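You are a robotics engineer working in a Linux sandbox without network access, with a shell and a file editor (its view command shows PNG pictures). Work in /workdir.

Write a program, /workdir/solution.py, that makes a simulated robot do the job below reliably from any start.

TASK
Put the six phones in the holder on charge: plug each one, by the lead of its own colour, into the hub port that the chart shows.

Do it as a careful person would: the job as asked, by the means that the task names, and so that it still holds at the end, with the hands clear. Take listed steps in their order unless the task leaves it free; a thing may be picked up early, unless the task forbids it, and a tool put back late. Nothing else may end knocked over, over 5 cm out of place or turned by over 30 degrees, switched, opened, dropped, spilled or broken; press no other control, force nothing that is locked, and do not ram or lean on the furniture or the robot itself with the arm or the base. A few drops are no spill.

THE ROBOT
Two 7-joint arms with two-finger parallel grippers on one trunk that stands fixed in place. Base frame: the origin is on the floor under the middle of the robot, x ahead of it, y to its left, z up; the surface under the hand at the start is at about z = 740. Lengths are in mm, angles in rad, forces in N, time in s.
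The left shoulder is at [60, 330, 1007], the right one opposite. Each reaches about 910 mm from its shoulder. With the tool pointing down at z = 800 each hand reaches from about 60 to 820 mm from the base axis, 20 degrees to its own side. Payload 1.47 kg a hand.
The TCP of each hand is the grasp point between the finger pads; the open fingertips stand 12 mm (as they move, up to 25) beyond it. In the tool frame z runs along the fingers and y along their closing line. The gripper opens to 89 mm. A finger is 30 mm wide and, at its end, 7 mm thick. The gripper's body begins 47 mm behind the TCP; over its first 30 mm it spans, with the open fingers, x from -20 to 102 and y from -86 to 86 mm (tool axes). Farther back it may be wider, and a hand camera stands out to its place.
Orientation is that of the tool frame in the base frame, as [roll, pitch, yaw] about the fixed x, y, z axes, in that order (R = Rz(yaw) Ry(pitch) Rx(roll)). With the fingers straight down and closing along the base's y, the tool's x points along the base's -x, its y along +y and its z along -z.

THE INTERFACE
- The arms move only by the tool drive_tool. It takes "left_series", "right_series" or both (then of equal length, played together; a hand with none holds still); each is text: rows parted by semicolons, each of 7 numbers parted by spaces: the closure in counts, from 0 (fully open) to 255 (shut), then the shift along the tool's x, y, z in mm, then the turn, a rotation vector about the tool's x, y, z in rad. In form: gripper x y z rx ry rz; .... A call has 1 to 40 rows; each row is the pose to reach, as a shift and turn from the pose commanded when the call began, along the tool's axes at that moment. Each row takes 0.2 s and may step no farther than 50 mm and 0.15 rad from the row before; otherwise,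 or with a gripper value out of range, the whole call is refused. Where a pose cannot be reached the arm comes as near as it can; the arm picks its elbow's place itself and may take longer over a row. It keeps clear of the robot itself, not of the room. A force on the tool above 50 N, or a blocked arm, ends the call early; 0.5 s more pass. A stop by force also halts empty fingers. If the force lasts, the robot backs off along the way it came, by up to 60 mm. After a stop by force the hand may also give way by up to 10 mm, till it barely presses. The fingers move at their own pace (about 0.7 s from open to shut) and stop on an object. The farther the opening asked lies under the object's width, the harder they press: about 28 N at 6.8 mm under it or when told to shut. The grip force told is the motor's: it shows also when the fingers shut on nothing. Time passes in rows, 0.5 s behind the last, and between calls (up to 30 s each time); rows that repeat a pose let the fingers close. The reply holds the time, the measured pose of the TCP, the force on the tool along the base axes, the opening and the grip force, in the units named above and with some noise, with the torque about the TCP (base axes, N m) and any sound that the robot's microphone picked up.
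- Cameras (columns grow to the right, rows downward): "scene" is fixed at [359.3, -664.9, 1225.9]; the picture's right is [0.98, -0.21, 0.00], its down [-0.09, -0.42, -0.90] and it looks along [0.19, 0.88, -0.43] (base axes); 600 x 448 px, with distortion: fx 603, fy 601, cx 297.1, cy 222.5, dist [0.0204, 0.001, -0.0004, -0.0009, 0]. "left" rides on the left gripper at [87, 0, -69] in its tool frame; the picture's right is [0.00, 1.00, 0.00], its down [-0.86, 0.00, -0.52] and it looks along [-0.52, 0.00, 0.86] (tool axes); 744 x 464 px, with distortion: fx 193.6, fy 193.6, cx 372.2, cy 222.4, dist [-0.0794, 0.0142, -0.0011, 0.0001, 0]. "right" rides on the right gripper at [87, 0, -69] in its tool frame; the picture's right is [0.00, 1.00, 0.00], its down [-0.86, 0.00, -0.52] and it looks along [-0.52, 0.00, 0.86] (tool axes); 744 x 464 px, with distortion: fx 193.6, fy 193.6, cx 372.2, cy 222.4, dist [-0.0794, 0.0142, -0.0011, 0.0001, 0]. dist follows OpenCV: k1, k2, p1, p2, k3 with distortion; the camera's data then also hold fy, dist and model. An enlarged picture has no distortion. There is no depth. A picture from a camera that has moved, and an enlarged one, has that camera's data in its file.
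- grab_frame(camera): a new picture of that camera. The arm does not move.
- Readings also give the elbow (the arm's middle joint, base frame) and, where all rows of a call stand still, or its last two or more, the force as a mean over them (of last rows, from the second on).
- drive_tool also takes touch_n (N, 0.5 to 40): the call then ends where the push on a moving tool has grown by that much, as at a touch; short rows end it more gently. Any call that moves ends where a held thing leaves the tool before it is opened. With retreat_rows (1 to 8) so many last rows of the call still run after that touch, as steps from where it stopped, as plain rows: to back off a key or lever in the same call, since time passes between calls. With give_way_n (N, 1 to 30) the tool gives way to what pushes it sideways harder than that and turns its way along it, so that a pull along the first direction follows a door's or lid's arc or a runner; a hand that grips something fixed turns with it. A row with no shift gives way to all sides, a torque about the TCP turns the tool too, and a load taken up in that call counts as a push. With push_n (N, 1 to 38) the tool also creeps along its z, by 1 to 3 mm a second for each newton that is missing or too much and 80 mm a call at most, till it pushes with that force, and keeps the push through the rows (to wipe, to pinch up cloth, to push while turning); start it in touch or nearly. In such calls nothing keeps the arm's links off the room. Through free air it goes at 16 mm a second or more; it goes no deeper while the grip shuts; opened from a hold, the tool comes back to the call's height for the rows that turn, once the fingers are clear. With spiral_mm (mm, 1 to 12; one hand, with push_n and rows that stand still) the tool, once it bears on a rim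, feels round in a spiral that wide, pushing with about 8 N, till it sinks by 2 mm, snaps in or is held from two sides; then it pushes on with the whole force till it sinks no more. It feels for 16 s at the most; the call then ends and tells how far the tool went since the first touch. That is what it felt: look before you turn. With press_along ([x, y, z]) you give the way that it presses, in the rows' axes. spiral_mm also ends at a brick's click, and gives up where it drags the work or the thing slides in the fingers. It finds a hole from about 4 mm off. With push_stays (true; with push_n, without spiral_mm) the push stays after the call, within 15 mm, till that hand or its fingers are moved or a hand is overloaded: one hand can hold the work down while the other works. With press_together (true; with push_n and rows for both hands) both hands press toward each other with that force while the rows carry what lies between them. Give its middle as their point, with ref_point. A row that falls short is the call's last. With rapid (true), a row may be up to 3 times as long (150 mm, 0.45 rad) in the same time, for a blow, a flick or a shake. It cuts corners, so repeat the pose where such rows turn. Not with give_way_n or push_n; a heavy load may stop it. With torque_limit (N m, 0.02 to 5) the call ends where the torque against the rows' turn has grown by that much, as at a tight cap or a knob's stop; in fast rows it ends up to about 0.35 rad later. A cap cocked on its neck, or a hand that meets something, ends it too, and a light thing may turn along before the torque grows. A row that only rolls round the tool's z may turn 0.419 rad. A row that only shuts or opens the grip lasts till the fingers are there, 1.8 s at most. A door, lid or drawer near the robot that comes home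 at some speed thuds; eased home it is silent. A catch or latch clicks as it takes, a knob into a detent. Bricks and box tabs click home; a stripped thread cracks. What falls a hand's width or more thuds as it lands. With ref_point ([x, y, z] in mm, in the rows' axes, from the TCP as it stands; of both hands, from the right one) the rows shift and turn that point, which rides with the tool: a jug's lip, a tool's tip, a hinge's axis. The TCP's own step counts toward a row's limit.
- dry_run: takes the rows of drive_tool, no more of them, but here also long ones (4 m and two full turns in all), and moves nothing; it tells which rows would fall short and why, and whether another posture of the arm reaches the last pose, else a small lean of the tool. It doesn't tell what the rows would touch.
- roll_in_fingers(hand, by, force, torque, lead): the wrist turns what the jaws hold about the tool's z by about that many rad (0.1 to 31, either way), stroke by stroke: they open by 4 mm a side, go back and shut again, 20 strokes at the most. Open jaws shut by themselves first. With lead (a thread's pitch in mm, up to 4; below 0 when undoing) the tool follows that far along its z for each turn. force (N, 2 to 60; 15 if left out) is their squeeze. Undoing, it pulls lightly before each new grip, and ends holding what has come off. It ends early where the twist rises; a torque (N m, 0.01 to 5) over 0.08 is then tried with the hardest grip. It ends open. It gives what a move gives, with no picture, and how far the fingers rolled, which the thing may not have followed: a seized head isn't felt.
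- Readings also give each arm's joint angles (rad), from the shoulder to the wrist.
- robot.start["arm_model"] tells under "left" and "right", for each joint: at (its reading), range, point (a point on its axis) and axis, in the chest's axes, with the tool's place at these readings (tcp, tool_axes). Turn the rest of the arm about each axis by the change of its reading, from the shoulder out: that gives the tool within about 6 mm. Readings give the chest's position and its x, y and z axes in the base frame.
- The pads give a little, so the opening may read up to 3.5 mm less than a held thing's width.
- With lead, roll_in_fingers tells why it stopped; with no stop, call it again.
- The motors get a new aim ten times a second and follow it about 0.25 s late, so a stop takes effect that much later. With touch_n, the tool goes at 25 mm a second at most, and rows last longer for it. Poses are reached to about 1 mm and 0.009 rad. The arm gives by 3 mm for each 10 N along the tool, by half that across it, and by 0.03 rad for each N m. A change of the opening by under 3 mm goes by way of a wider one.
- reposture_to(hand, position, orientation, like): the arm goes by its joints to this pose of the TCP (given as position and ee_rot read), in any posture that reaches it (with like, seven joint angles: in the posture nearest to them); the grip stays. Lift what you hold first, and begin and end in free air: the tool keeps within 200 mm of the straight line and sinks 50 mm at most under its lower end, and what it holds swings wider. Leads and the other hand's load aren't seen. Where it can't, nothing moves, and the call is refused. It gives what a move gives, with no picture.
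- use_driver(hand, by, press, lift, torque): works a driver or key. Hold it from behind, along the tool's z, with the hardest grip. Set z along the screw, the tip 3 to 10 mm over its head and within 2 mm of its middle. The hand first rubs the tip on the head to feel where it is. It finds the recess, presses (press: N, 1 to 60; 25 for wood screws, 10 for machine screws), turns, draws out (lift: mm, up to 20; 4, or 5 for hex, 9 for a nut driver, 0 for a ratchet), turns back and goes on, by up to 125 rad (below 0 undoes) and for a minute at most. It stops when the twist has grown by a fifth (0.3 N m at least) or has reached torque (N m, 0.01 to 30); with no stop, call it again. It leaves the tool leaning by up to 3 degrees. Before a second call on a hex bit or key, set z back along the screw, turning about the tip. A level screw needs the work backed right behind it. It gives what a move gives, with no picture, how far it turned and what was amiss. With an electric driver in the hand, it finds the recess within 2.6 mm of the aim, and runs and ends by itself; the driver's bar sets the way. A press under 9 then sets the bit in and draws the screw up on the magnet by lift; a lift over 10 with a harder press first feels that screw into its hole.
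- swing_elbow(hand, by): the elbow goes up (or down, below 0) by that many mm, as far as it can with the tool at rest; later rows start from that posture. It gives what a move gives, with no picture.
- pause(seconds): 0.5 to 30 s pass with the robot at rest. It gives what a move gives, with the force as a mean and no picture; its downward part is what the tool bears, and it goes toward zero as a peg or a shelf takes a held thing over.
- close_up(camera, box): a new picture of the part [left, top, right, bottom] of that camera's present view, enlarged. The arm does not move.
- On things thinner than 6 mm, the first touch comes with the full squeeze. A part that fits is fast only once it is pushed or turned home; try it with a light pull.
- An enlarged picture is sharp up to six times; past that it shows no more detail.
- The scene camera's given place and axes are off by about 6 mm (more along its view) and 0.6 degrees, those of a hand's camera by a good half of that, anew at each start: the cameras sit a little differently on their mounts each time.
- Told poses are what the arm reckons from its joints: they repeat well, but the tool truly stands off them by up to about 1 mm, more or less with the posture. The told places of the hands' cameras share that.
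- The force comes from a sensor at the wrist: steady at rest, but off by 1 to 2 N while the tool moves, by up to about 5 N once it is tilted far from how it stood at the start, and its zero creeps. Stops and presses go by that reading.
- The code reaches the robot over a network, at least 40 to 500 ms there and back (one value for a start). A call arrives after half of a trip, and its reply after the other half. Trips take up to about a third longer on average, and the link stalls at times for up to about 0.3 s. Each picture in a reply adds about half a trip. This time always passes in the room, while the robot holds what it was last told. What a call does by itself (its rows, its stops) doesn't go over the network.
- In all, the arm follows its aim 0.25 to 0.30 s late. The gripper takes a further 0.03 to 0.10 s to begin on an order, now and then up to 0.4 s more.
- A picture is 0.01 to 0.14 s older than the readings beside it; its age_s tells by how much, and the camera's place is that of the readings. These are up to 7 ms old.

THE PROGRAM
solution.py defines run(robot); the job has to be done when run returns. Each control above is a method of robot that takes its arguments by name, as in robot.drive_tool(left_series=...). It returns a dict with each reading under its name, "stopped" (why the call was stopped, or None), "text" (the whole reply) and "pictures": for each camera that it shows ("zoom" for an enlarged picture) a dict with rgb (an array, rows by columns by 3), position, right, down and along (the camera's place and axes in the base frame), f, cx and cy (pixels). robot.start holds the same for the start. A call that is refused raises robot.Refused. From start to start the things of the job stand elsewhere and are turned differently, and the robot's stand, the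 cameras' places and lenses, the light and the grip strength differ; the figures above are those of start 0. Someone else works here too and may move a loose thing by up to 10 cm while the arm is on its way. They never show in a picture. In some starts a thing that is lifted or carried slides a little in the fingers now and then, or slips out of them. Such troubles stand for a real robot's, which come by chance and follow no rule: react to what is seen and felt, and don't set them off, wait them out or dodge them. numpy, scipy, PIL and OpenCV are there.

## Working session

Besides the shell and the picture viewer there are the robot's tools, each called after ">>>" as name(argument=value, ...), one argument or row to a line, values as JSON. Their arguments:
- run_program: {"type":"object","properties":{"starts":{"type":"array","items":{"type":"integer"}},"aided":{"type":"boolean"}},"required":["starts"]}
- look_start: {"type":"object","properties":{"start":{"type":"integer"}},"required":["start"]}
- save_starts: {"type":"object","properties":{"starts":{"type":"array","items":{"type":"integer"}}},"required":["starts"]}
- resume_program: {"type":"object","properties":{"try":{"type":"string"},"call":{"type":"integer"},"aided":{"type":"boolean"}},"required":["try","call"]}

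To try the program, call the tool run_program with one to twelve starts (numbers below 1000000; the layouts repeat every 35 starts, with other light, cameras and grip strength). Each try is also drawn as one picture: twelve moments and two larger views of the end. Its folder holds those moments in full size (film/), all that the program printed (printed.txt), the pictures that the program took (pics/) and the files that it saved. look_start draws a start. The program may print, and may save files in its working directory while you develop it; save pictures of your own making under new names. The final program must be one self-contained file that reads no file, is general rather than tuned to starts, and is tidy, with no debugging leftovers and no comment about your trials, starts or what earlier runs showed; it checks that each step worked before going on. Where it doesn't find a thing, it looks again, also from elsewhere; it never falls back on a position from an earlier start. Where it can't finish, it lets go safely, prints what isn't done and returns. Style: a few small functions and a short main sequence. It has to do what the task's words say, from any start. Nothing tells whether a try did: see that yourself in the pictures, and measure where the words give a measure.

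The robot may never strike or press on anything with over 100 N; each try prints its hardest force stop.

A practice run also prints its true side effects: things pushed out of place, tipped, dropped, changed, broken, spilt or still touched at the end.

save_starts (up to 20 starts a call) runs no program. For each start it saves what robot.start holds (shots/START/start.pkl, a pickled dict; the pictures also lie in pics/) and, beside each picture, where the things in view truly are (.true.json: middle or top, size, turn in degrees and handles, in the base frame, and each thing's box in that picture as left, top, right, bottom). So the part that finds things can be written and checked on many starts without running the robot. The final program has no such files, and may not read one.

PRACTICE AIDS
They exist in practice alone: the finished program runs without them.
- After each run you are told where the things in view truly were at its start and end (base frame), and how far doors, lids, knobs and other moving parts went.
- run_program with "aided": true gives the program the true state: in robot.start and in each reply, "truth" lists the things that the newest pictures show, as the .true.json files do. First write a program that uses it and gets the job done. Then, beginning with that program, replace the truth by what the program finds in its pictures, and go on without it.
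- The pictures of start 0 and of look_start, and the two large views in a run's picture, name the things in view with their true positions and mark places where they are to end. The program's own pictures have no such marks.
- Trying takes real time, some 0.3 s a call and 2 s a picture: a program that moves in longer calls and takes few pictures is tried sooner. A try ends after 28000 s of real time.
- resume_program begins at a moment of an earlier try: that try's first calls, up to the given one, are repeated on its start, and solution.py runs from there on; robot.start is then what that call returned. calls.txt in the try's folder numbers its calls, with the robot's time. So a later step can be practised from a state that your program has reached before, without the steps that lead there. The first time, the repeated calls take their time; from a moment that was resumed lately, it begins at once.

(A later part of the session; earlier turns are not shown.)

>>> run_program(
  starts=[6,10,11,13,15,18,27,30],
  aided=true,
)

```text
start 6: the program ran to its end; ended at 613 s after 383 calls; force stops 0; side effects: none; picture: runs/022_start6/film.png
truly, at the start (base frame, mm): red charging lead middle [595.0, 380.0, 741.0]; red wide plug middle [709.0, 343.0, 744.0], turned -116.0 degrees; red small plug middle [693.0, 311.0, 744.0], turned -116.0 degrees; blue charging lead middle [419.0, 241.0, 742.0]; blue wide plug middle [535.0, 280.0, 744.0], turned -80.0 degrees; blue small plug middle [540.0, 247.0, 745.0], turned -79.0 degrees; green charging lead middle [451.0, 190.0, 743.0]; green wide plug middle [570.0, 197.0, 744.0], turned -95.0 degrees; green small plug middle [568.0, 168.0, 744.0], turned -98.0 degrees; yellow charging lead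 middle [481.0, -145.0, 742.0]; yellow wide plug middle [588.0, -96.0, 744.0], turned -69.0 degrees; yellow small plug middle [601.0, -129.0, 744.0], turned -69.0 degrees; white charging lead middle [387.0, -257.0, 740.0]; white wide plug middle [483.0, -185.0, 744.0], turned -62.0 degrees; white small plug middle [503.0, -214.0, 745.0], turned -62.0 degrees; purple charging lead middle [537.0, -293.0, 742.0]
truly, at the end (base frame, mm): red charging lead middle [653.0, 103.0, 911.0]; red wide plug middle [544.0, 81.0, 788.0], turned 90.0 degrees; red small plug middle [705.0, 215.0, 888.0], turned 90.0 degrees; blue charging lead middle [419.0, 242.0, 742.0]; blue wide plug middle [535.0, 280.0, 744.0], turned -80.0 degrees; blue small plug middle [540.0, 247.0, 745.0], turned -80.0 degrees; green charging lead middle [657.0, -21.0, 873.0]; green wide plug middle [544.0, 13.0, 788.0], turned 90.0 degrees; green small plug middle [705.0, 67.0, 888.0], turned 89.0 degrees; yellow charging lead middle [483.0, -152.0, 742.0]; yellow wide plug middle [589.0, -95.0, 744.0], turned -68.0 degrees; yellow small plug middle [601.0, -130.0, 744.0], turned -68.0 degrees; white charging lead middle [649.0, -7.0, 869.0]; white wide plug middle [544.0, -55.0, 788.0], turned -90.0 degrees; white small plug middle [705.0, -81.0, 869.0], turned -60.0 degrees; purple charging lead middle [537.0, -293.0, 742.0]
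Not done: the yellow lead's plug for the hub; it came out again.
Not done: the yellow lead's plug for the phone; it came out again.
Not done: the blue lead's plug for the hub; it came out again.
Not done: the blue lead's plug for the phone; it came out again.
Not done: the purple lead's plug for the hub; it came out again.
Not done: the purple lead's plug for the phone; it came out again.

start 10: the program ran to its end; ended at 1002 s after 574 calls; force stops 0; side effects: ch red lead b is still touched; picture: runs/022_start10/film.png
truly, at the start (base frame, mm): red charging lead middle [428.0, 383.0, 741.0]; red wide plug middle [543.0, 348.0, 744.0], turned -116.0 degrees; red small plug middle [527.0, 315.0, 744.0], turned -116.0 degrees; blue charging lead middle [499.0, 249.0, 742.0]; blue wide plug middle [612.0, 289.0, 744.0], turned -79.0 degrees; blue small plug middle [622.0, 255.0, 745.0], turned -79.0 degrees; green charging lead middle [421.0, 185.0, 742.0]; green wide plug middle [539.0, 210.0, 744.0], turned -86.0 degrees; green small plug middle [541.0, 174.0, 744.0], turned -86.0 degrees; yellow charging lead middle [549.0, -120.0, 744.0]; yellow wide plug middle [643.0, -43.0, 744.0], turned -79.0 degrees; yellow small plug middle [650.0, -78.0, 744.0], turned -79.0 degrees; white charging lead middle [435.0, -152.0, 742.0]; white wide plug middle [553.0, -131.0, 744.0], turned -89.0 degrees; white small plug middle [557.0, -167.0, 745.0], turned -89.0 degrees; purple charging lead middle [469.0, -244.0, 742.0]
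truly, at the end (base frame, mm): red charging lead middle [506.0, 192.0, 1047.0]; red wide plug middle [498.0, 204.0, 829.0], turned 108.0 degrees; red small plug middle [553.0, 214.0, 1241.0], turned -72.0 degrees; blue charging lead middle [624.0, 97.0, 793.0]; blue wide plug middle [544.0, 115.0, 788.0], turned 89.0 degrees; blue small plug middle [562.0, 160.0, 748.0], turned 34.0 degrees; green charging lead middle [424.0, 164.0, 742.0]; green wide plug middle [538.0, 209.0, 744.0], turned -81.0 degrees; green small plug middle [541.0, 171.0, 744.0], turned -70.0 degrees; yellow charging lead middle [651.0, 23.0, 854.0]; yellow wide plug middle [544.0, 47.0, 788.0], turned 91.0 degrees; yellow small plug middle [704.0, -8.0, 889.0], turned 90.0 degrees; white charging lead middle [435.0, -150.0, 742.0]; white wide plug middle [553.0, -131.0, 744.0], turned -89.0 degrees; white small plug middle [557.0, -167.0, 745.0], turned -89.0 degrees; purple charging lead middle [482.0, -222.0, 742.0]
CRASH TimeoutError: dev limit

start 11: the program ran to its end; ended at 721 s after 428 calls; force stops 0; side effects: none; picture: runs/022_start11/film.png
truly, at the start (base frame, mm): red charging lead middle [572.0, 303.0, 743.0]; red wide plug middle [689.0, 324.0, 744.0], turned -90.0 degrees; red small plug middle [689.0, 288.0, 744.0], turned -90.0 degrees; blue charging lead middle [463.0, 292.0, 742.0]; blue wide plug middle [583.0, 289.0, 744.0], turned -100.0 degrees; blue small plug middle [580.0, 253.0, 745.0], turned -100.0 degrees; green charging lead middle [430.0, 166.0, 742.0]; green wide plug middle [544.0, 204.0, 744.0], turned -80.0 degrees; green small plug middle [550.0, 168.0, 744.0], turned -80.0 degrees; yellow charging lead middle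 [474.0, -132.0, 743.0]; yellow wide plug middle [593.0, -108.0, 744.0], turned -88.0 degrees; yellow small plug middle [592.0, -143.0, 744.0], turned -90.0 degrees; white charging lead middle [472.0, -186.0, 743.0]; white wide plug middle [589.0, -181.0, 744.0], turned -95.0 degrees; white small plug middle [593.0, -217.0, 745.0], turned -98.0 degrees; purple charging lead middle [458.0, -265.0, 742.0]
truly, at the end (base frame, mm): red charging lead middle [659.0, 103.0, 906.0]; red wide plug middle [544.0, 81.0, 788.0], turned 89.0 degrees; red small plug middle [704.0, 215.0, 888.0], turned 87.0 degrees; blue charging lead middle [463.0, 294.0, 742.0]; blue wide plug middle [583.0, 289.0, 744.0], turned -100.0 degrees; blue small plug middle [580.0, 253.0, 745.0], turned -101.0 degrees; green charging lead middle [658.0, -11.0, 879.0]; green wide plug middle [544.0, 13.0, 788.0], turned 89.0 degrees; green small plug middle [705.0, 67.0, 888.0], turned 90.0 degrees; yellow charging lead middle [500.0, -192.0, 742.0]; yellow wide plug middle [596.0, -112.0, 744.0], turned -61.0 degrees; yellow small plug middle [611.0, -156.0, 744.0], turned -58.0 degrees; white charging lead middle [663.0, -76.0, 863.0]; white wide plug middle [544.0, -55.0, 788.0], turned 90.0 degrees; white small plug middle [705.0, -81.0, 869.0], turned 84.0 degrees; purple charging lead middle [653.0, -89.0, 874.0]
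Not done: the yellow lead's plug for the hub; it came out again.
Not done: the yellow lead's plug for the phone; it came out again.
Not done: the blue lead's plug for the hub; it came out again.
Not done: the blue lead's plug for the phone; it came out again.

start 13: the program ran to its end; ended at 1000 s after 613 calls; force stops 0; side effects: ch purple lead is still touched; picture: runs/022_start13/film.png
truly, at the start (base frame, mm): red charging lead middle [543.0, 339.0, 742.0]; red wide plug middle [657.0, 376.0, 744.0], turned -80.0 degrees; red small plug middle [662.0, 341.0, 744.0], turned -80.0 degrees; blue charging lead middle [377.0, 277.0, 743.0]; blue wide plug middle [488.0, 323.0, 745.0], turned -77.0 degrees; blue small plug middle [501.0, 289.0, 745.0], turned -76.0 degrees; green charging lead middle [470.0, 222.0, 742.0]; green wide plug middle [587.0, 250.0, 744.0], turned -86.0 degrees; green small plug middle [589.0, 214.0, 744.0], turned -86.0 degrees; yellow charging lead middle [462.0, -53.0, 743.0]; yellow wide plug middle [579.0, -30.0, 744.0], turned -118.0 degrees; yellow small plug middle [562.0, -61.0, 744.0], turned -118.0 degrees; white charging lead middle [389.0, -153.0, 742.0]; white wide plug middle [507.0, -133.0, 744.0], turned -89.0 degrees; white small plug middle [511.0, -169.0, 745.0], turned -89.0 degrees; purple charging lead middle [542.0, -193.0, 742.0]
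truly, at the end (base frame, mm): red charging lead middle [547.0, 308.0, 742.0]; red wide plug middle [646.0, 372.0, 744.0], turned -66.0 degrees; red small plug middle [663.0, 341.0, 744.0], turned -76.0 degrees; blue charging lead middle [600.0, 234.0, 864.0]; blue wide plug middle [494.0, 165.0, 788.0], turned -90.0 degrees; blue small plug middle [655.0, 191.0, 868.0], turned -92.0 degrees; green charging lead middle [471.0, 217.0, 742.0]; green wide plug middle [588.0, 249.0, 744.0], turned -81.0 degrees; green small plug middle [589.0, 214.0, 744.0], turned -85.0 degrees; yellow charging lead middle [502.0, 64.0, 764.0]; yellow wide plug middle [454.0, -57.0, 744.0], turned -66.0 degrees; yellow small plug middle [467.0, 234.0, 748.0], turned -10.0 degrees; white charging lead middle [389.0, -143.0, 742.0]; white wide plug middle [506.0, -132.0, 744.0], turned -96.0 degrees; white small plug middle [511.0, -168.0, 745.0], turned -93.0 degrees; purple charging lead middle [601.0, -37.0, 845.0]
CRASH TimeoutError: dev limit

start 15: the program ran to its end; ended at 719 s after 457 calls; force stops 0; side effects: none; picture: runs/022_start15/film.png
truly, at the start (base frame, mm): red charging lead middle [388.0, 396.0, 741.0]; red wide plug middle [508.0, 418.0, 744.0], turned -84.0 degrees; red small plug middle [506.0, 381.0, 744.0], turned -94.0 degrees; blue charging lead middle [463.0, 252.0, 745.0]; blue wide plug middle [576.0, 288.0, 744.0], turned -82.0 degrees; blue small plug middle [584.0, 253.0, 745.0], turned -82.0 degrees; green charging lead middle [370.0, 309.0, 742.0]; green wide plug middle [478.0, 258.0, 744.0], turned -124.0 degrees; green small plug middle [459.0, 228.0, 744.0], turned -124.0 degrees; yellow charging lead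 middle [499.0, -61.0, 744.0]; yellow wide plug middle [603.0, -1.0, 744.0], turned -96.0 degrees; yellow small plug middle [600.0, -37.0, 744.0], turned -96.0 degrees; white charging lead middle [413.0, -103.0, 742.0]; white wide plug middle [531.0, -82.0, 744.0], turned -88.0 degrees; white small plug middle [536.0, -118.0, 745.0], turned -88.0 degrees; purple charging lead middle [374.0, -208.0, 742.0]
truly, at the end (base frame, mm): red charging lead middle [388.0, 396.0, 741.0]; red wide plug middle [508.0, 418.0, 744.0], turned -84.0 degrees; red small plug middle [506.0, 381.0, 744.0], turned -94.0 degrees; blue charging lead middle [439.0, 239.0, 743.0]; blue wide plug middle [561.0, 292.0, 744.0], turned -84.0 degrees; blue small plug middle [549.0, 235.0, 745.0], turned -66.0 degrees; green charging lead middle [613.0, 32.0, 871.0]; green wide plug middle [494.0, 63.0, 788.0], turned 90.0 degrees; green small plug middle [655.0, 117.0, 888.0], turned 89.0 degrees; yellow charging lead middle [594.0, 78.0, 872.0]; yellow wide plug middle [494.0, 97.0, 788.0], turned 90.0 degrees; yellow small plug middle [655.0, 43.0, 888.0], turned 91.0 degrees; white charging lead middle [607.0, 30.0, 863.0]; white wide plug middle [494.0, -5.0, 788.0], turned 90.0 degrees; white small plug middle [655.0, -30.0, 869.0], turned -9.0 degrees; purple charging lead middle [374.0, -208.0, 742.0]
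Not done: the blue lead's plug for the hub; it came out again.
Not done: the blue lead's plug for the phone; it came out again.
Not done: the purple lead's plug for the hub; it came out again.
Not done: the purple lead's plug for the phone; it came out again.
Not done: the red lead's plug for the hub; it came out again.
Not done: the red lead's plug for the phone; it came out again.

start 18: the program ran to its end; ended at 1003 s after 606 calls; force stops 0; side effects: none; picture: runs/022_start18/film.png
truly, at the start (base frame, mm): red charging lead middle [399.0, 271.0, 742.0]; red wide plug middle [534.0, 296.0, 744.0], turned -86.0 degrees; red small plug middle [496.0, 247.0, 744.0], turned -75.0 degrees; blue charging lead middle [481.0, 243.0, 743.0]; blue wide plug middle [598.0, 273.0, 744.0], turned -84.0 degrees; blue small plug middle [603.0, 240.0, 745.0], turned -86.0 degrees; green charging lead middle [510.0, 185.0, 742.0]; green wide plug middle [630.0, 168.0, 744.0], turned -108.0 degrees; green small plug middle [618.0, 134.0, 744.0], turned -108.0 degrees; yellow charging lead middle [534.0, -103.0, 742.0]; yellow wide plug middle [649.0, -63.0, 744.0], turned -99.0 degrees; yellow small plug middle [642.0, -98.0, 744.0], turned -99.0 degrees; white charging lead middle [524.0, -183.0, 742.0]; white wide plug middle [644.0, -175.0, 744.0], turned -95.0 degrees; white small plug middle [644.0, -211.0, 745.0], turned -95.0 degrees; purple charging lead middle [527.0, -286.0, 742.0]
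truly, at the end (base frame, mm): red charging lead middle [400.0, 271.0, 742.0]; red wide plug middle [534.0, 296.0, 744.0], turned -86.0 degrees; red small plug middle [497.0, 247.0, 744.0], turned -75.0 degrees; blue charging lead middle [481.0, 242.0, 742.0]; blue wide plug middle [598.0, 273.0, 744.0], turned -84.0 degrees; blue small plug middle [604.0, 238.0, 745.0], turned -81.0 degrees; green charging lead middle [644.0, 43.0, 864.0]; green wide plug middle [544.0, 13.0, 788.0], turned -91.0 degrees; green small plug middle [704.0, 67.0, 889.0], turned -91.0 degrees; yellow charging lead middle [648.0, 34.0, 861.0]; yellow wide plug middle [544.0, 47.0, 788.0], turned 90.0 degrees; yellow small plug middle [704.0, -7.0, 888.0], turned 91.0 degrees; white charging lead middle [456.0, -223.0, 743.0]; white wide plug middle [558.0, -171.0, 744.0], turned 130.0 degrees; white small plug middle [557.0, -152.0, 746.0], turned 116.0 degrees; purple charging lead middle [527.0, -286.0, 742.0]
CRASH TimeoutError: dev limit

start 27: the program ran to its end; ended at 915 s after 529 calls; force stops 0; side effects: none; picture: runs/022_start27/film.png
truly, at the start (base frame, mm): red charging lead middle [496.0, 431.0, 741.0]; red wide plug middle [615.0, 415.0, 744.0], turned -107.0 degrees; red small plug middle [604.0, 381.0, 744.0], turned -107.0 degrees; blue charging lead middle [456.0, 270.0, 742.0]; blue wide plug middle [562.0, 327.0, 744.0], turned -70.0 degrees; blue small plug middle [577.0, 295.0, 745.0], turned -70.0 degrees; green charging lead middle [560.0, 242.0, 746.0]; green wide plug middle [621.0, 189.0, 744.0], turned -94.0 degrees; green small plug middle [618.0, 153.0, 744.0], turned -94.0 degrees; yellow charging lead middle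 [533.0, -69.0, 742.0]; yellow wide plug middle [621.0, 6.0, 744.0], turned -100.0 degrees; yellow small plug middle [615.0, -29.0, 744.0], turned -100.0 degrees; white charging lead middle [520.0, -76.0, 744.0]; white wide plug middle [636.0, -112.0, 744.0], turned -127.0 degrees; white small plug middle [617.0, -143.0, 745.0], turned -127.0 degrees; purple charging lead middle [417.0, -272.0, 741.0]
truly, at the end (base frame, mm): red charging lead middle [496.0, 431.0, 741.0]; red wide plug middle [615.0, 415.0, 744.0], turned -107.0 degrees; red small plug middle [604.0, 381.0, 744.0], turned -107.0 degrees; blue charging lead middle [645.0, 230.0, 868.0]; blue wide plug middle [544.0, 165.0, 788.0], turned -90.0 degrees; blue small plug middle [705.0, 191.0, 869.0], turned -152.0 degrees; green charging lead middle [577.0, 252.0, 744.0]; green wide plug middle [621.0, 191.0, 744.0], turned -103.0 degrees; green small plug middle [619.0, 155.0, 744.0], turned -99.0 degrees; yellow charging lead middle [639.0, 93.0, 863.0]; yellow wide plug middle [544.0, 97.0, 788.0], turned -90.0 degrees; yellow small plug middle [705.0, 43.0, 888.0], turned 92.0 degrees; white charging lead middle [519.0, -73.0, 743.0]; white wide plug middle [635.0, -112.0, 744.0], turned -123.0 degrees; white small plug middle [616.0, -143.0, 745.0], turned -125.0 degrees; purple charging lead middle [621.0, -65.0, 847.0]
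Not done: the green lead's plug for the hub; it came out again.
Not done: the green lead's plug for the phone; it came out again.
Not done: the white lead's plug for the hub; it came out again.
Not done: the white lead's plug for the phone; it came out again.
Not done: the red lead's plug for the hub; it came out again.
Not done: the red lead's plug for the phone; it came out again.

start 30: the program ran to its end; ended at 648 s after 411 calls; force stops 0; side effects: none; picture: runs/022_start30/film.png
truly, at the start (base frame, mm): red charging lead middle [454.0, 464.0, 741.0]; red wide plug middle [573.0, 469.0, 742.0], turned -92.0 degrees; red small plug middle [570.0, 434.0, 744.0], turned -95.0 degrees; blue charging lead middle [466.0, 393.0, 742.0]; blue wide plug middle [583.0, 367.0, 744.0], turned -110.0 degrees; blue small plug middle [575.0, 331.0, 745.0], turned -112.0 degrees; green charging lead middle [497.0, 265.0, 742.0]; green wide plug middle [614.0, 280.0, 744.0], turned -85.0 degrees; green small plug middle [617.0, 244.0, 744.0], turned -85.0 degrees; yellow charging lead middle [504.0, -33.0, 742.0]; yellow wide plug middle [620.0, -3.0, 744.0], turned -84.0 degrees; yellow small plug middle [623.0, -39.0, 744.0], turned -84.0 degrees; white charging lead middle [463.0, -147.0, 743.0]; white wide plug middle [562.0, -78.0, 744.0], turned -64.0 degrees; white small plug middle [579.0, -110.0, 746.0], turned -62.0 degrees; purple charging lead middle [621.0, -129.0, 742.0]
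truly, at the end (base frame, mm): red charging lead middle [634.0, 259.0, 856.0]; red wide plug middle [544.0, 181.0, 788.0], turned -91.0 degrees; red small plug middle [704.0, 315.0, 888.0], turned -91.0 degrees; blue charging lead middle [466.0, 393.0, 742.0]; blue wide plug middle [583.0, 367.0, 744.0], turned -110.0 degrees; blue small plug middle [575.0, 331.0, 745.0], turned -112.0 degrees; green charging lead middle [657.0, 83.0, 864.0]; green wide plug middle [544.0, 113.0, 788.0], turned 90.0 degrees; green small plug middle [705.0, 167.0, 888.0], turned 89.0 degrees; yellow charging lead middle [504.0, -35.0, 742.0]; yellow wide plug middle [620.0, -3.0, 744.0], turned -86.0 degrees; yellow small plug middle [623.0, -39.0, 744.0], turned -84.0 degrees; white charging lead middle [651.0, 15.0, 841.0]; white wide plug middle [544.0, 45.0, 788.0], turned 90.0 degrees; white small plug middle [707.0, 19.0, 869.0], turned 91.0 degrees; purple charging lead middle [622.0, -128.0, 742.0]
Not done: the yellow lead's plug for the hub; it came out again.
Not done: the yellow lead's plug for the phone; it came out again.
Not done: the blue lead's plug for the hub; it came out again.
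Not done: the blue lead's plug for the phone; it came out again.
Not done: the purple lead's plug for the hub; it came out again.
Not done: the purple lead's plug for the phone; it came out again.
```

```bash
cd /workdir; export PYTHONPATH=$PYTHONPATH:/workdir:/workdir/tmp; wc -l src/*; python3 sm.py 022 2>&1 | cut -c1-220 | head -150
```

```text
   60 src/a_head.py
  283 src/b_arm.py
   74 src/c_view.py
   44 src/d_bench.py
  120 src/d_hub.py
   30 src/dev.py
  199 src/e_plug.py
   27 src/f_lead.py
   97 src/f_survey.py
  137 src/g_pick.py
  180 src/h_hang.py
  209 src/i_seat.py
   34 src/y_main.py
   21 src/z_dev.py
 1515 total
## 6: snaps 6 refusals 5 END cpu 39 real 1186 ('yellow', 'hub') ('yellow', 'phone') ('blue', 'hub') ('blue', 'phone') ('purple', 'hub') ('purple', 'phone')
    green fetch@37 srch1 wide [584.8 194.8 744.5] yaw=-5 dip=1 roll=0 s=0.86 t=1.0 w=15.8 | NOTRAVEL
    green MIRROR@53 hang2/1 near 0.25 [-0.09 -0.03 -0.01] 0.64 w=13.0 | NOTRAVELx2
    green let_go@72 
    white fetch@134 srch1 cable [ 508.9 -211.8 742. ] yaw=30 dip=-0 roll=0 s=0.77 t=1.1 w=9.7 | NOTRAVELx25
    white let_go@153 
    white fetch@171 srch1 wide [ 486.9 -225.6 744.8] yaw=-59 dip=1 roll=0 s=0.71 t=0.6 w=15.8 | NOTRAVELx2
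    white MIRROR@186 hang2/1 near 0.25 [-0.01 -0.37 -0.05] 0.75 w=9.7 | NOTRAVEL
    white let_go@204 
    white plug_in@259 held 0.66 moved [ 1.1 -0.7 0.5] sock [0. 0.2 0. ] 0.56 sock [0.4 0. 0. ] 0.54 poke -2.3 rim 1.9 phone 13.9 snap | HIDDENx2
    red hand_over@306 hang2/1 near 0.25 [ 0.05 0.03 -0.01] 0.78 w=15.5 | NOTRAVEL
## 10: snaps 5 refusals 7 END cpu 84 real 1943
    yellow plug_in@82 | injected
    yellow let_go@91 
    yellow fetch@99 | it lies out of sight or out of reach
    yellow unplug@102 w=16.0 | pop
    yellow MIRROR@113 hang1/1 near 0.25 [ 0.45 0.12 -0.39] 0.84 w=12.8
    yellow let_go@132 | thud
    yellow hand_over@147 hang1/1 near 0.25 [-0.48 0.13 -0.02] 0.82 w=15.6 | NOROUTEx2; NOTRAVEL
    blue plug_in@256 | injected
    blue let_go@264 
    blue fetch@272 | it lies out of sight or out of reach
    blue unplug@274 w=16.0 | pop
    blue MIRROR@283 hang1/1 near 0.25 [-0. 0.04 0.09] 0.49 w=9.6 | NOTRAVEL
    blue let_go@301 
    blue hand_over@312 hang2/1 | no plug hangs from it
    blue hand_over@329 hang2/1 | no plug hangs from it
    blue let_go@347 
    blue fetch@364 srch7 wide [461. 24.9 743.5] yaw=-64 dip=-0 roll=0 s=0.00 | NOTRAVELx9; it does not lie where it seemed to
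    blue fetch@388 srch7 cable [464.8 57.4 742. ] yaw=45 dip=-0 roll=0 s=0.66 cable [455.3 61.9 742. ] yaw=60 dip=-0 roll=0 s=0.75 t=3.0 | NOTRAVELx14; something lies close beside it
    blue fetch@423 srch1 wide [388.1 53.2 745.3] yaw=177 dip=-2 roll=0 s=0.75 t=0.7 w=16.0 | NOTRAVELx12; way=-1
    blue let_go@438 
    blue hand_over@466 hang1/1 | no plug hangs from it
    blue hand_over@480 hang3/2 near 0.25 [-0.13 0.05 0.65] 0.76 w=16.0
    blue plug_in@510 held 0.77 moved [ 0.8 -1.1 0.3] sock [0.2 0.2 0. ] 0.96 poke 0.1 rim 0.6 hub 7.2 | NOTRAVEL; AGAIN; DROP; thud
    red hand_over@558 | Traceback
## 11: snaps 8 refusals 6 END cpu 44 real 1378 ('yellow', 'hub') ('yellow', 'phone') ('blue', 'hub') ('blue', 'phone')
    green let_go@54 
    white let_go@151 
    purple let_go@249 
    red fetch@335 srch1 flat [702.1 288.7 743.3] yaw=1 dip=1 roll=-0 s=0.82 t=0.9 w=13.3 | NOTRAVELx6
    red hand_over@351 hang1/1 near 0.25 [-0.25 0.05 0.02] 0.77 w=16.1 | NOTRAVEL
## 13: snaps 5 refusals 5 END cpu 130 real 1800
    yellow let_go@47 
    yellow plug_in@89 held 0.85 moved [-0. -0.2 0. ] sock [0.4 0.4 0. ] 0.94 poke 1.1 rim 1.7 hub 9.5 snap | pop
    yellow plug_in@105 | thud, thud, thud; a plug slipped in the fingers
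    yellow unplug@109 w=0.0 | thud; the fingers missed it
    yellow fetch@118 srch7 | it lies out of sight or out of reach
    yellow unplug@137 w=0.0 | the fingers missed it
    yellow fetch@145 srch7 | NOTRAVELx9; it lies out of sight or out of reach
    yellow unplug@165 w=0.0 | the fingers missed it
    yellow fetch@173 srch7 | NOTRAVELx9; it lies out of sight or out of reach
    yellow unplug@193 w=0.0 | the fingers missed it
    yellow fetch@201 srch7 | it lies out of sight or out of reach
    yellow unplug@221 w=0.0 | the fingers missed it
    yellow fetch@229 srch7 | NOTRAVELx9; it lies out of sight or out of reach
    yellow unplug@249 w=0.0 | the fingers missed it
    yellow fetch@257 srch7 | it lies out of sight or out of reach
    yellow unplug@277 w=0.0 | the fingers missed it
    yellow fetch@285 srch7 | NOTRAVELx9; it lies out of sight or out of reach
    blue let_go@326 
    blue hand_over@357 hang2/2 near 0.25 [0. 0.02 0. ] 0.41 w=16.0 | NOTRAVEL
    blue plug_in@397 held 0.82 moved [-0.2 -0.4 -0.1] sock [-0.2 0. 0. ] 0.92 poke 1.2 rim 1.0 phone 15.4 snap | NOTRAVEL; OUTWARD
    purple let_go@433 
    purple fetch@445 srch1 flat [ 397.4 -201.3 744.9] yaw=-95 dip=7 roll=-2 s=0.80 t=2.8 | something lies close beside it
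    purple MIRROR@471 hang1/1 near 0.4 [-0.4 -0.02 -0.13] 0.76 w=12.9
    purple let_go@486 
    purple hand_over@497 hang5/2 | no plug hangs from it
    purple hand_over@527 hang3/2 near 0.25 [ 0.01 0.15 -0.28] 0.65 w=16.0
    yellow fetch@598 srch1 | NOTRAVELx19; Traceback
## 15: snaps 6 refusals 5 END cpu 55 real 1417 ('blue', 'hub') ('blue', 'phone') ('purple', 'hub') ('purple', 'phone') ('red', 'hub') ('red', 'phone')
    yellow plug_in@62 | injected
    yellow let_go@67 
    yellow hand_over@69 hang2/1 near 0.25 [-0.09 -0. -0.18] 0.8 w=16.0 | thud
    green fetch@127 srch5 wide [488.5 250. 745.2] yaw=-34 dip=1 roll=0 s=0.87 t=4.1 | something lies close beside it
    green fetch@153 srch5 flat [469.6 219.8 744.3] yaw=-34 dip=1 roll=-0 s=0.62 t=1.0 w=13.1
    green hand_over@177 hang1/1 near 0.25 [-0.31 -0.13 -0.1 ] 0.77 w=16.0 | thud, thud; injected
    green MIRROR@197 hang3/2 near 0.25 [ 0.07 0.29 -0.09] 0.64 w=12.8 | NOTRAVEL
    green let_go@229 
    white hand_over@307 hang1/1 near 0.25 [ 0.03 0.05 -0. ] 0.8 w=16.0 | thud; injected
    white MIRROR@327 hang2/1 near 0.25 [ 0. -0.04 0.09] 0.83 w=9.6 | NOTRAVEL
    white let_go@347 
    white hand_over@361 hang6/2 near 0.4 [-0.1 0.5 -0.39] 0.84 w=16.0
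## 18: snaps 4 refusals 0 END cpu 226 real 1621
    yellow hand_over@50 | thud; injected
    yellow fetch@58 srch1 flat [ 511.7 -149.5 746.9] yaw=98 dip=3 roll=-12 s=0.62 t=3.5 | something lies close beside it
    yellow fetch@69 srch1 wide [ 542.9 -130.4 744.5] yaw=63 dip=3 roll=0 s=0.85 t=8.6 | NOTRAVELx9; something lies close beside it
    yellow fetch@81 srch7 flat [ 511.2 -150.7 747. ] yaw=98 dip=3 roll=-9 s=0.69 t=2.9 | something lies close beside it
    yellow fetch@106 srch7 cable [ 582. -332.5 742. ] yaw=90 dip=-0 roll=0 s=0.51 | NOTRAVELx13; way=-1; it does not lie where it seemed to
    yellow fetch@133 srch7 cable [ 532.3 -221.4 742. ] yaw=90 dip=-0 roll=0 s=0.51 t=3.0 | something lies close beside it
    yellow fetch@158 srch7 flat [ 509.8 -149.8 745.8] yaw=100 dip=3 roll=-7 s=0.71 t=3.6 | something lies close beside it
    yellow fetch@183 srch7 flat [ 525.1 -206.4 744.4] yaw=-74 dip=-2 roll=5 s=0.09 | it does not lie where it seemed to
    yellow fetch@207 srch7 wide [ 546. -128.7 744.6] yaw=61 dip=2 roll=0 s=0.83 t=4.1 | NOTRAVELx45; something lies close beside it
    yellow fetch@235 srch7 cable [ 528.8 -225.1 742. ] yaw=135 dip=-0 roll=0 s=0.54 cable [ 530.4 -220.8 742. ] yaw=90 dip=-0 roll=0 s=0.48 cable [ 533.9 -220.2 742. ] yaw=90 dip=-0 roll=0 s=0.53 t=3.1 | something lies c
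    yellow fetch@268 srch7 | it does not lie where it seemed to
    yellow fetch@291 srch7 | it does not lie where it seemed to
    yellow fetch@314 srch7 cable [ 531.7 -262. 742. ] yaw=75 dip=-0 roll=0 s=0.58 cable [ 547.1 -235. 742. ] yaw=135 dip=-0 roll=0 s=0.52 cable [ 528.5 -228.9 742. ] yaw=135 dip=-0 roll=0 s=0.51 | it does not lie where i
    yellow fetch@345 srch7 cable [ 530.9 -269.3 742. ] yaw=75 dip=-0 roll=0 s=0.49 cable [ 531.4 -281.4 742. ] yaw=90 dip=-0 roll=0 s=0.50 | it does not lie where it seemed to
    yellow fetch@376 srch7 flat [ 509.7 -150.7 746.5] yaw=102 dip=6 roll=-1 s=0.77 t=0.9 w=13.2
    green hand_over@473 | thud; injected
    white hand_over@566 | thud; injected
    white fetch@574 srch1 round [ 568.1 -146.2 746.5] yaw=26 dip=-3 roll=1 s=0.78 t=9.5 | something lies close beside it
    white fetch@587 srch1 wide [ 569.7 -160.9 744.8] yaw=40 dip=0 roll=0 s=0.86 t=6.6 | NOTRAVELx9; something lies close beside it
    white fetch@601 srch1 | Traceback
## 27: snaps 7 refusals 15 END cpu 47 real 1733 ('green', 'hub') ('green', 'phone') ('white', 'hub') ('white', 'phone') ('red', 'hub') ('red', 'phone')
    yellow MIRROR@51 hang5/3 near 0.25 [-0.03 0.01 -0.61] 0.83 w=12.7 | NOTRAVEL
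    yellow let_go@90 
    yellow hand_over@103 hang4/2 near 0.25 [-0.18 -0.24 0.7 ] 0.48 w=15.9
    yellow plug_in@155 held 0.81 moved [ 0. -1.8 0. ] sock [ 0. -0.2 0. ] 0.99 poke 0.6 rim -0.0 phone 6.3 snap | NOTRAVEL; OUTWARD
    blue fetch@176 srch1 wide [574.8 331.3 744.9] yaw=19 dip=0 roll=-0 s=0.68 t=0.9 w=15.9 | NOTRAVELx9
    blue let_go@191 
    blue let_go@218 | NOTRAVELx2
    blue hand_over@245 hang3/2 near 0.25 [ 0.03 -0.12 -0.01] 0.7 w=15.9
    blue plug_in@287 held 0.82 moved [-0.5 -1. -0.3] sock [-0.4 0. 0. ] 0.91 poke 0.2 rim 1.1 phone 15.1 snap | NOTRAVEL; OUTWARD
    purple plug_in@357 | injected
    purple let_go@365 
    purple fetch@372 | it lies out of sight or out of reach
    purple unplug@375 w=15.9 | pop
    purple MIRROR@386 hang3/2 near 0.25 [-0.01 -0.07 0.36] 0.83 w=12.7
    purple let_go@417 
    purple hand_over@431 hang4/2 near 0.25 [-0.26 -0.45 0.3 ] 0.77 w=15.9
    purple plug_in@479 held 0.78 moved [ 0.6 -1.4 0.3] sock [ 0. -0.4 0. ] 1.0 poke 2.1 rim 0.6 phone 6.9 snap | NOTRAVEL; OUTWARD
## 30: snaps 6 refusals 8 END cpu 39 real 1190 ('yellow', 'hub') ('yellow', 'phone') ('blue', 'hub') ('blue', 'phone') ('purple', 'hub') ('purple', 'phone')
    green hand_over@47 hang2/1 near 0.25 [0.14 0.05 0.1 ] 0.7 w=16.0 | thud; injected
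    green MIRROR@68 hang3/2 near 0.25 [0.21 0.1 0.09] 0.74 w=12.9 | NOTRAVELx2
    green let_go@101 
    green hand_over@110 hang2/2 near 0.25 [0.07 0.37 0.38] 0.71 w=16.0
    white hand_over@187 | thud; injected
    white fetch@196 srch1 round [ 568.5 -114.6 745.6] yaw=61 dip=2 roll=1 s=0.81 t=3.3 | something lies close beside it
    white fetch@207 srch1 wide [ 521.4 -112.5 745.7] yaw=60 dip=1 roll=-0 s=0.86 t=0.2 w=16.0 | NOTRAVELx9
    white let_go@220 
    red let_go@315 | thud; a plug slipped in the fingers
```

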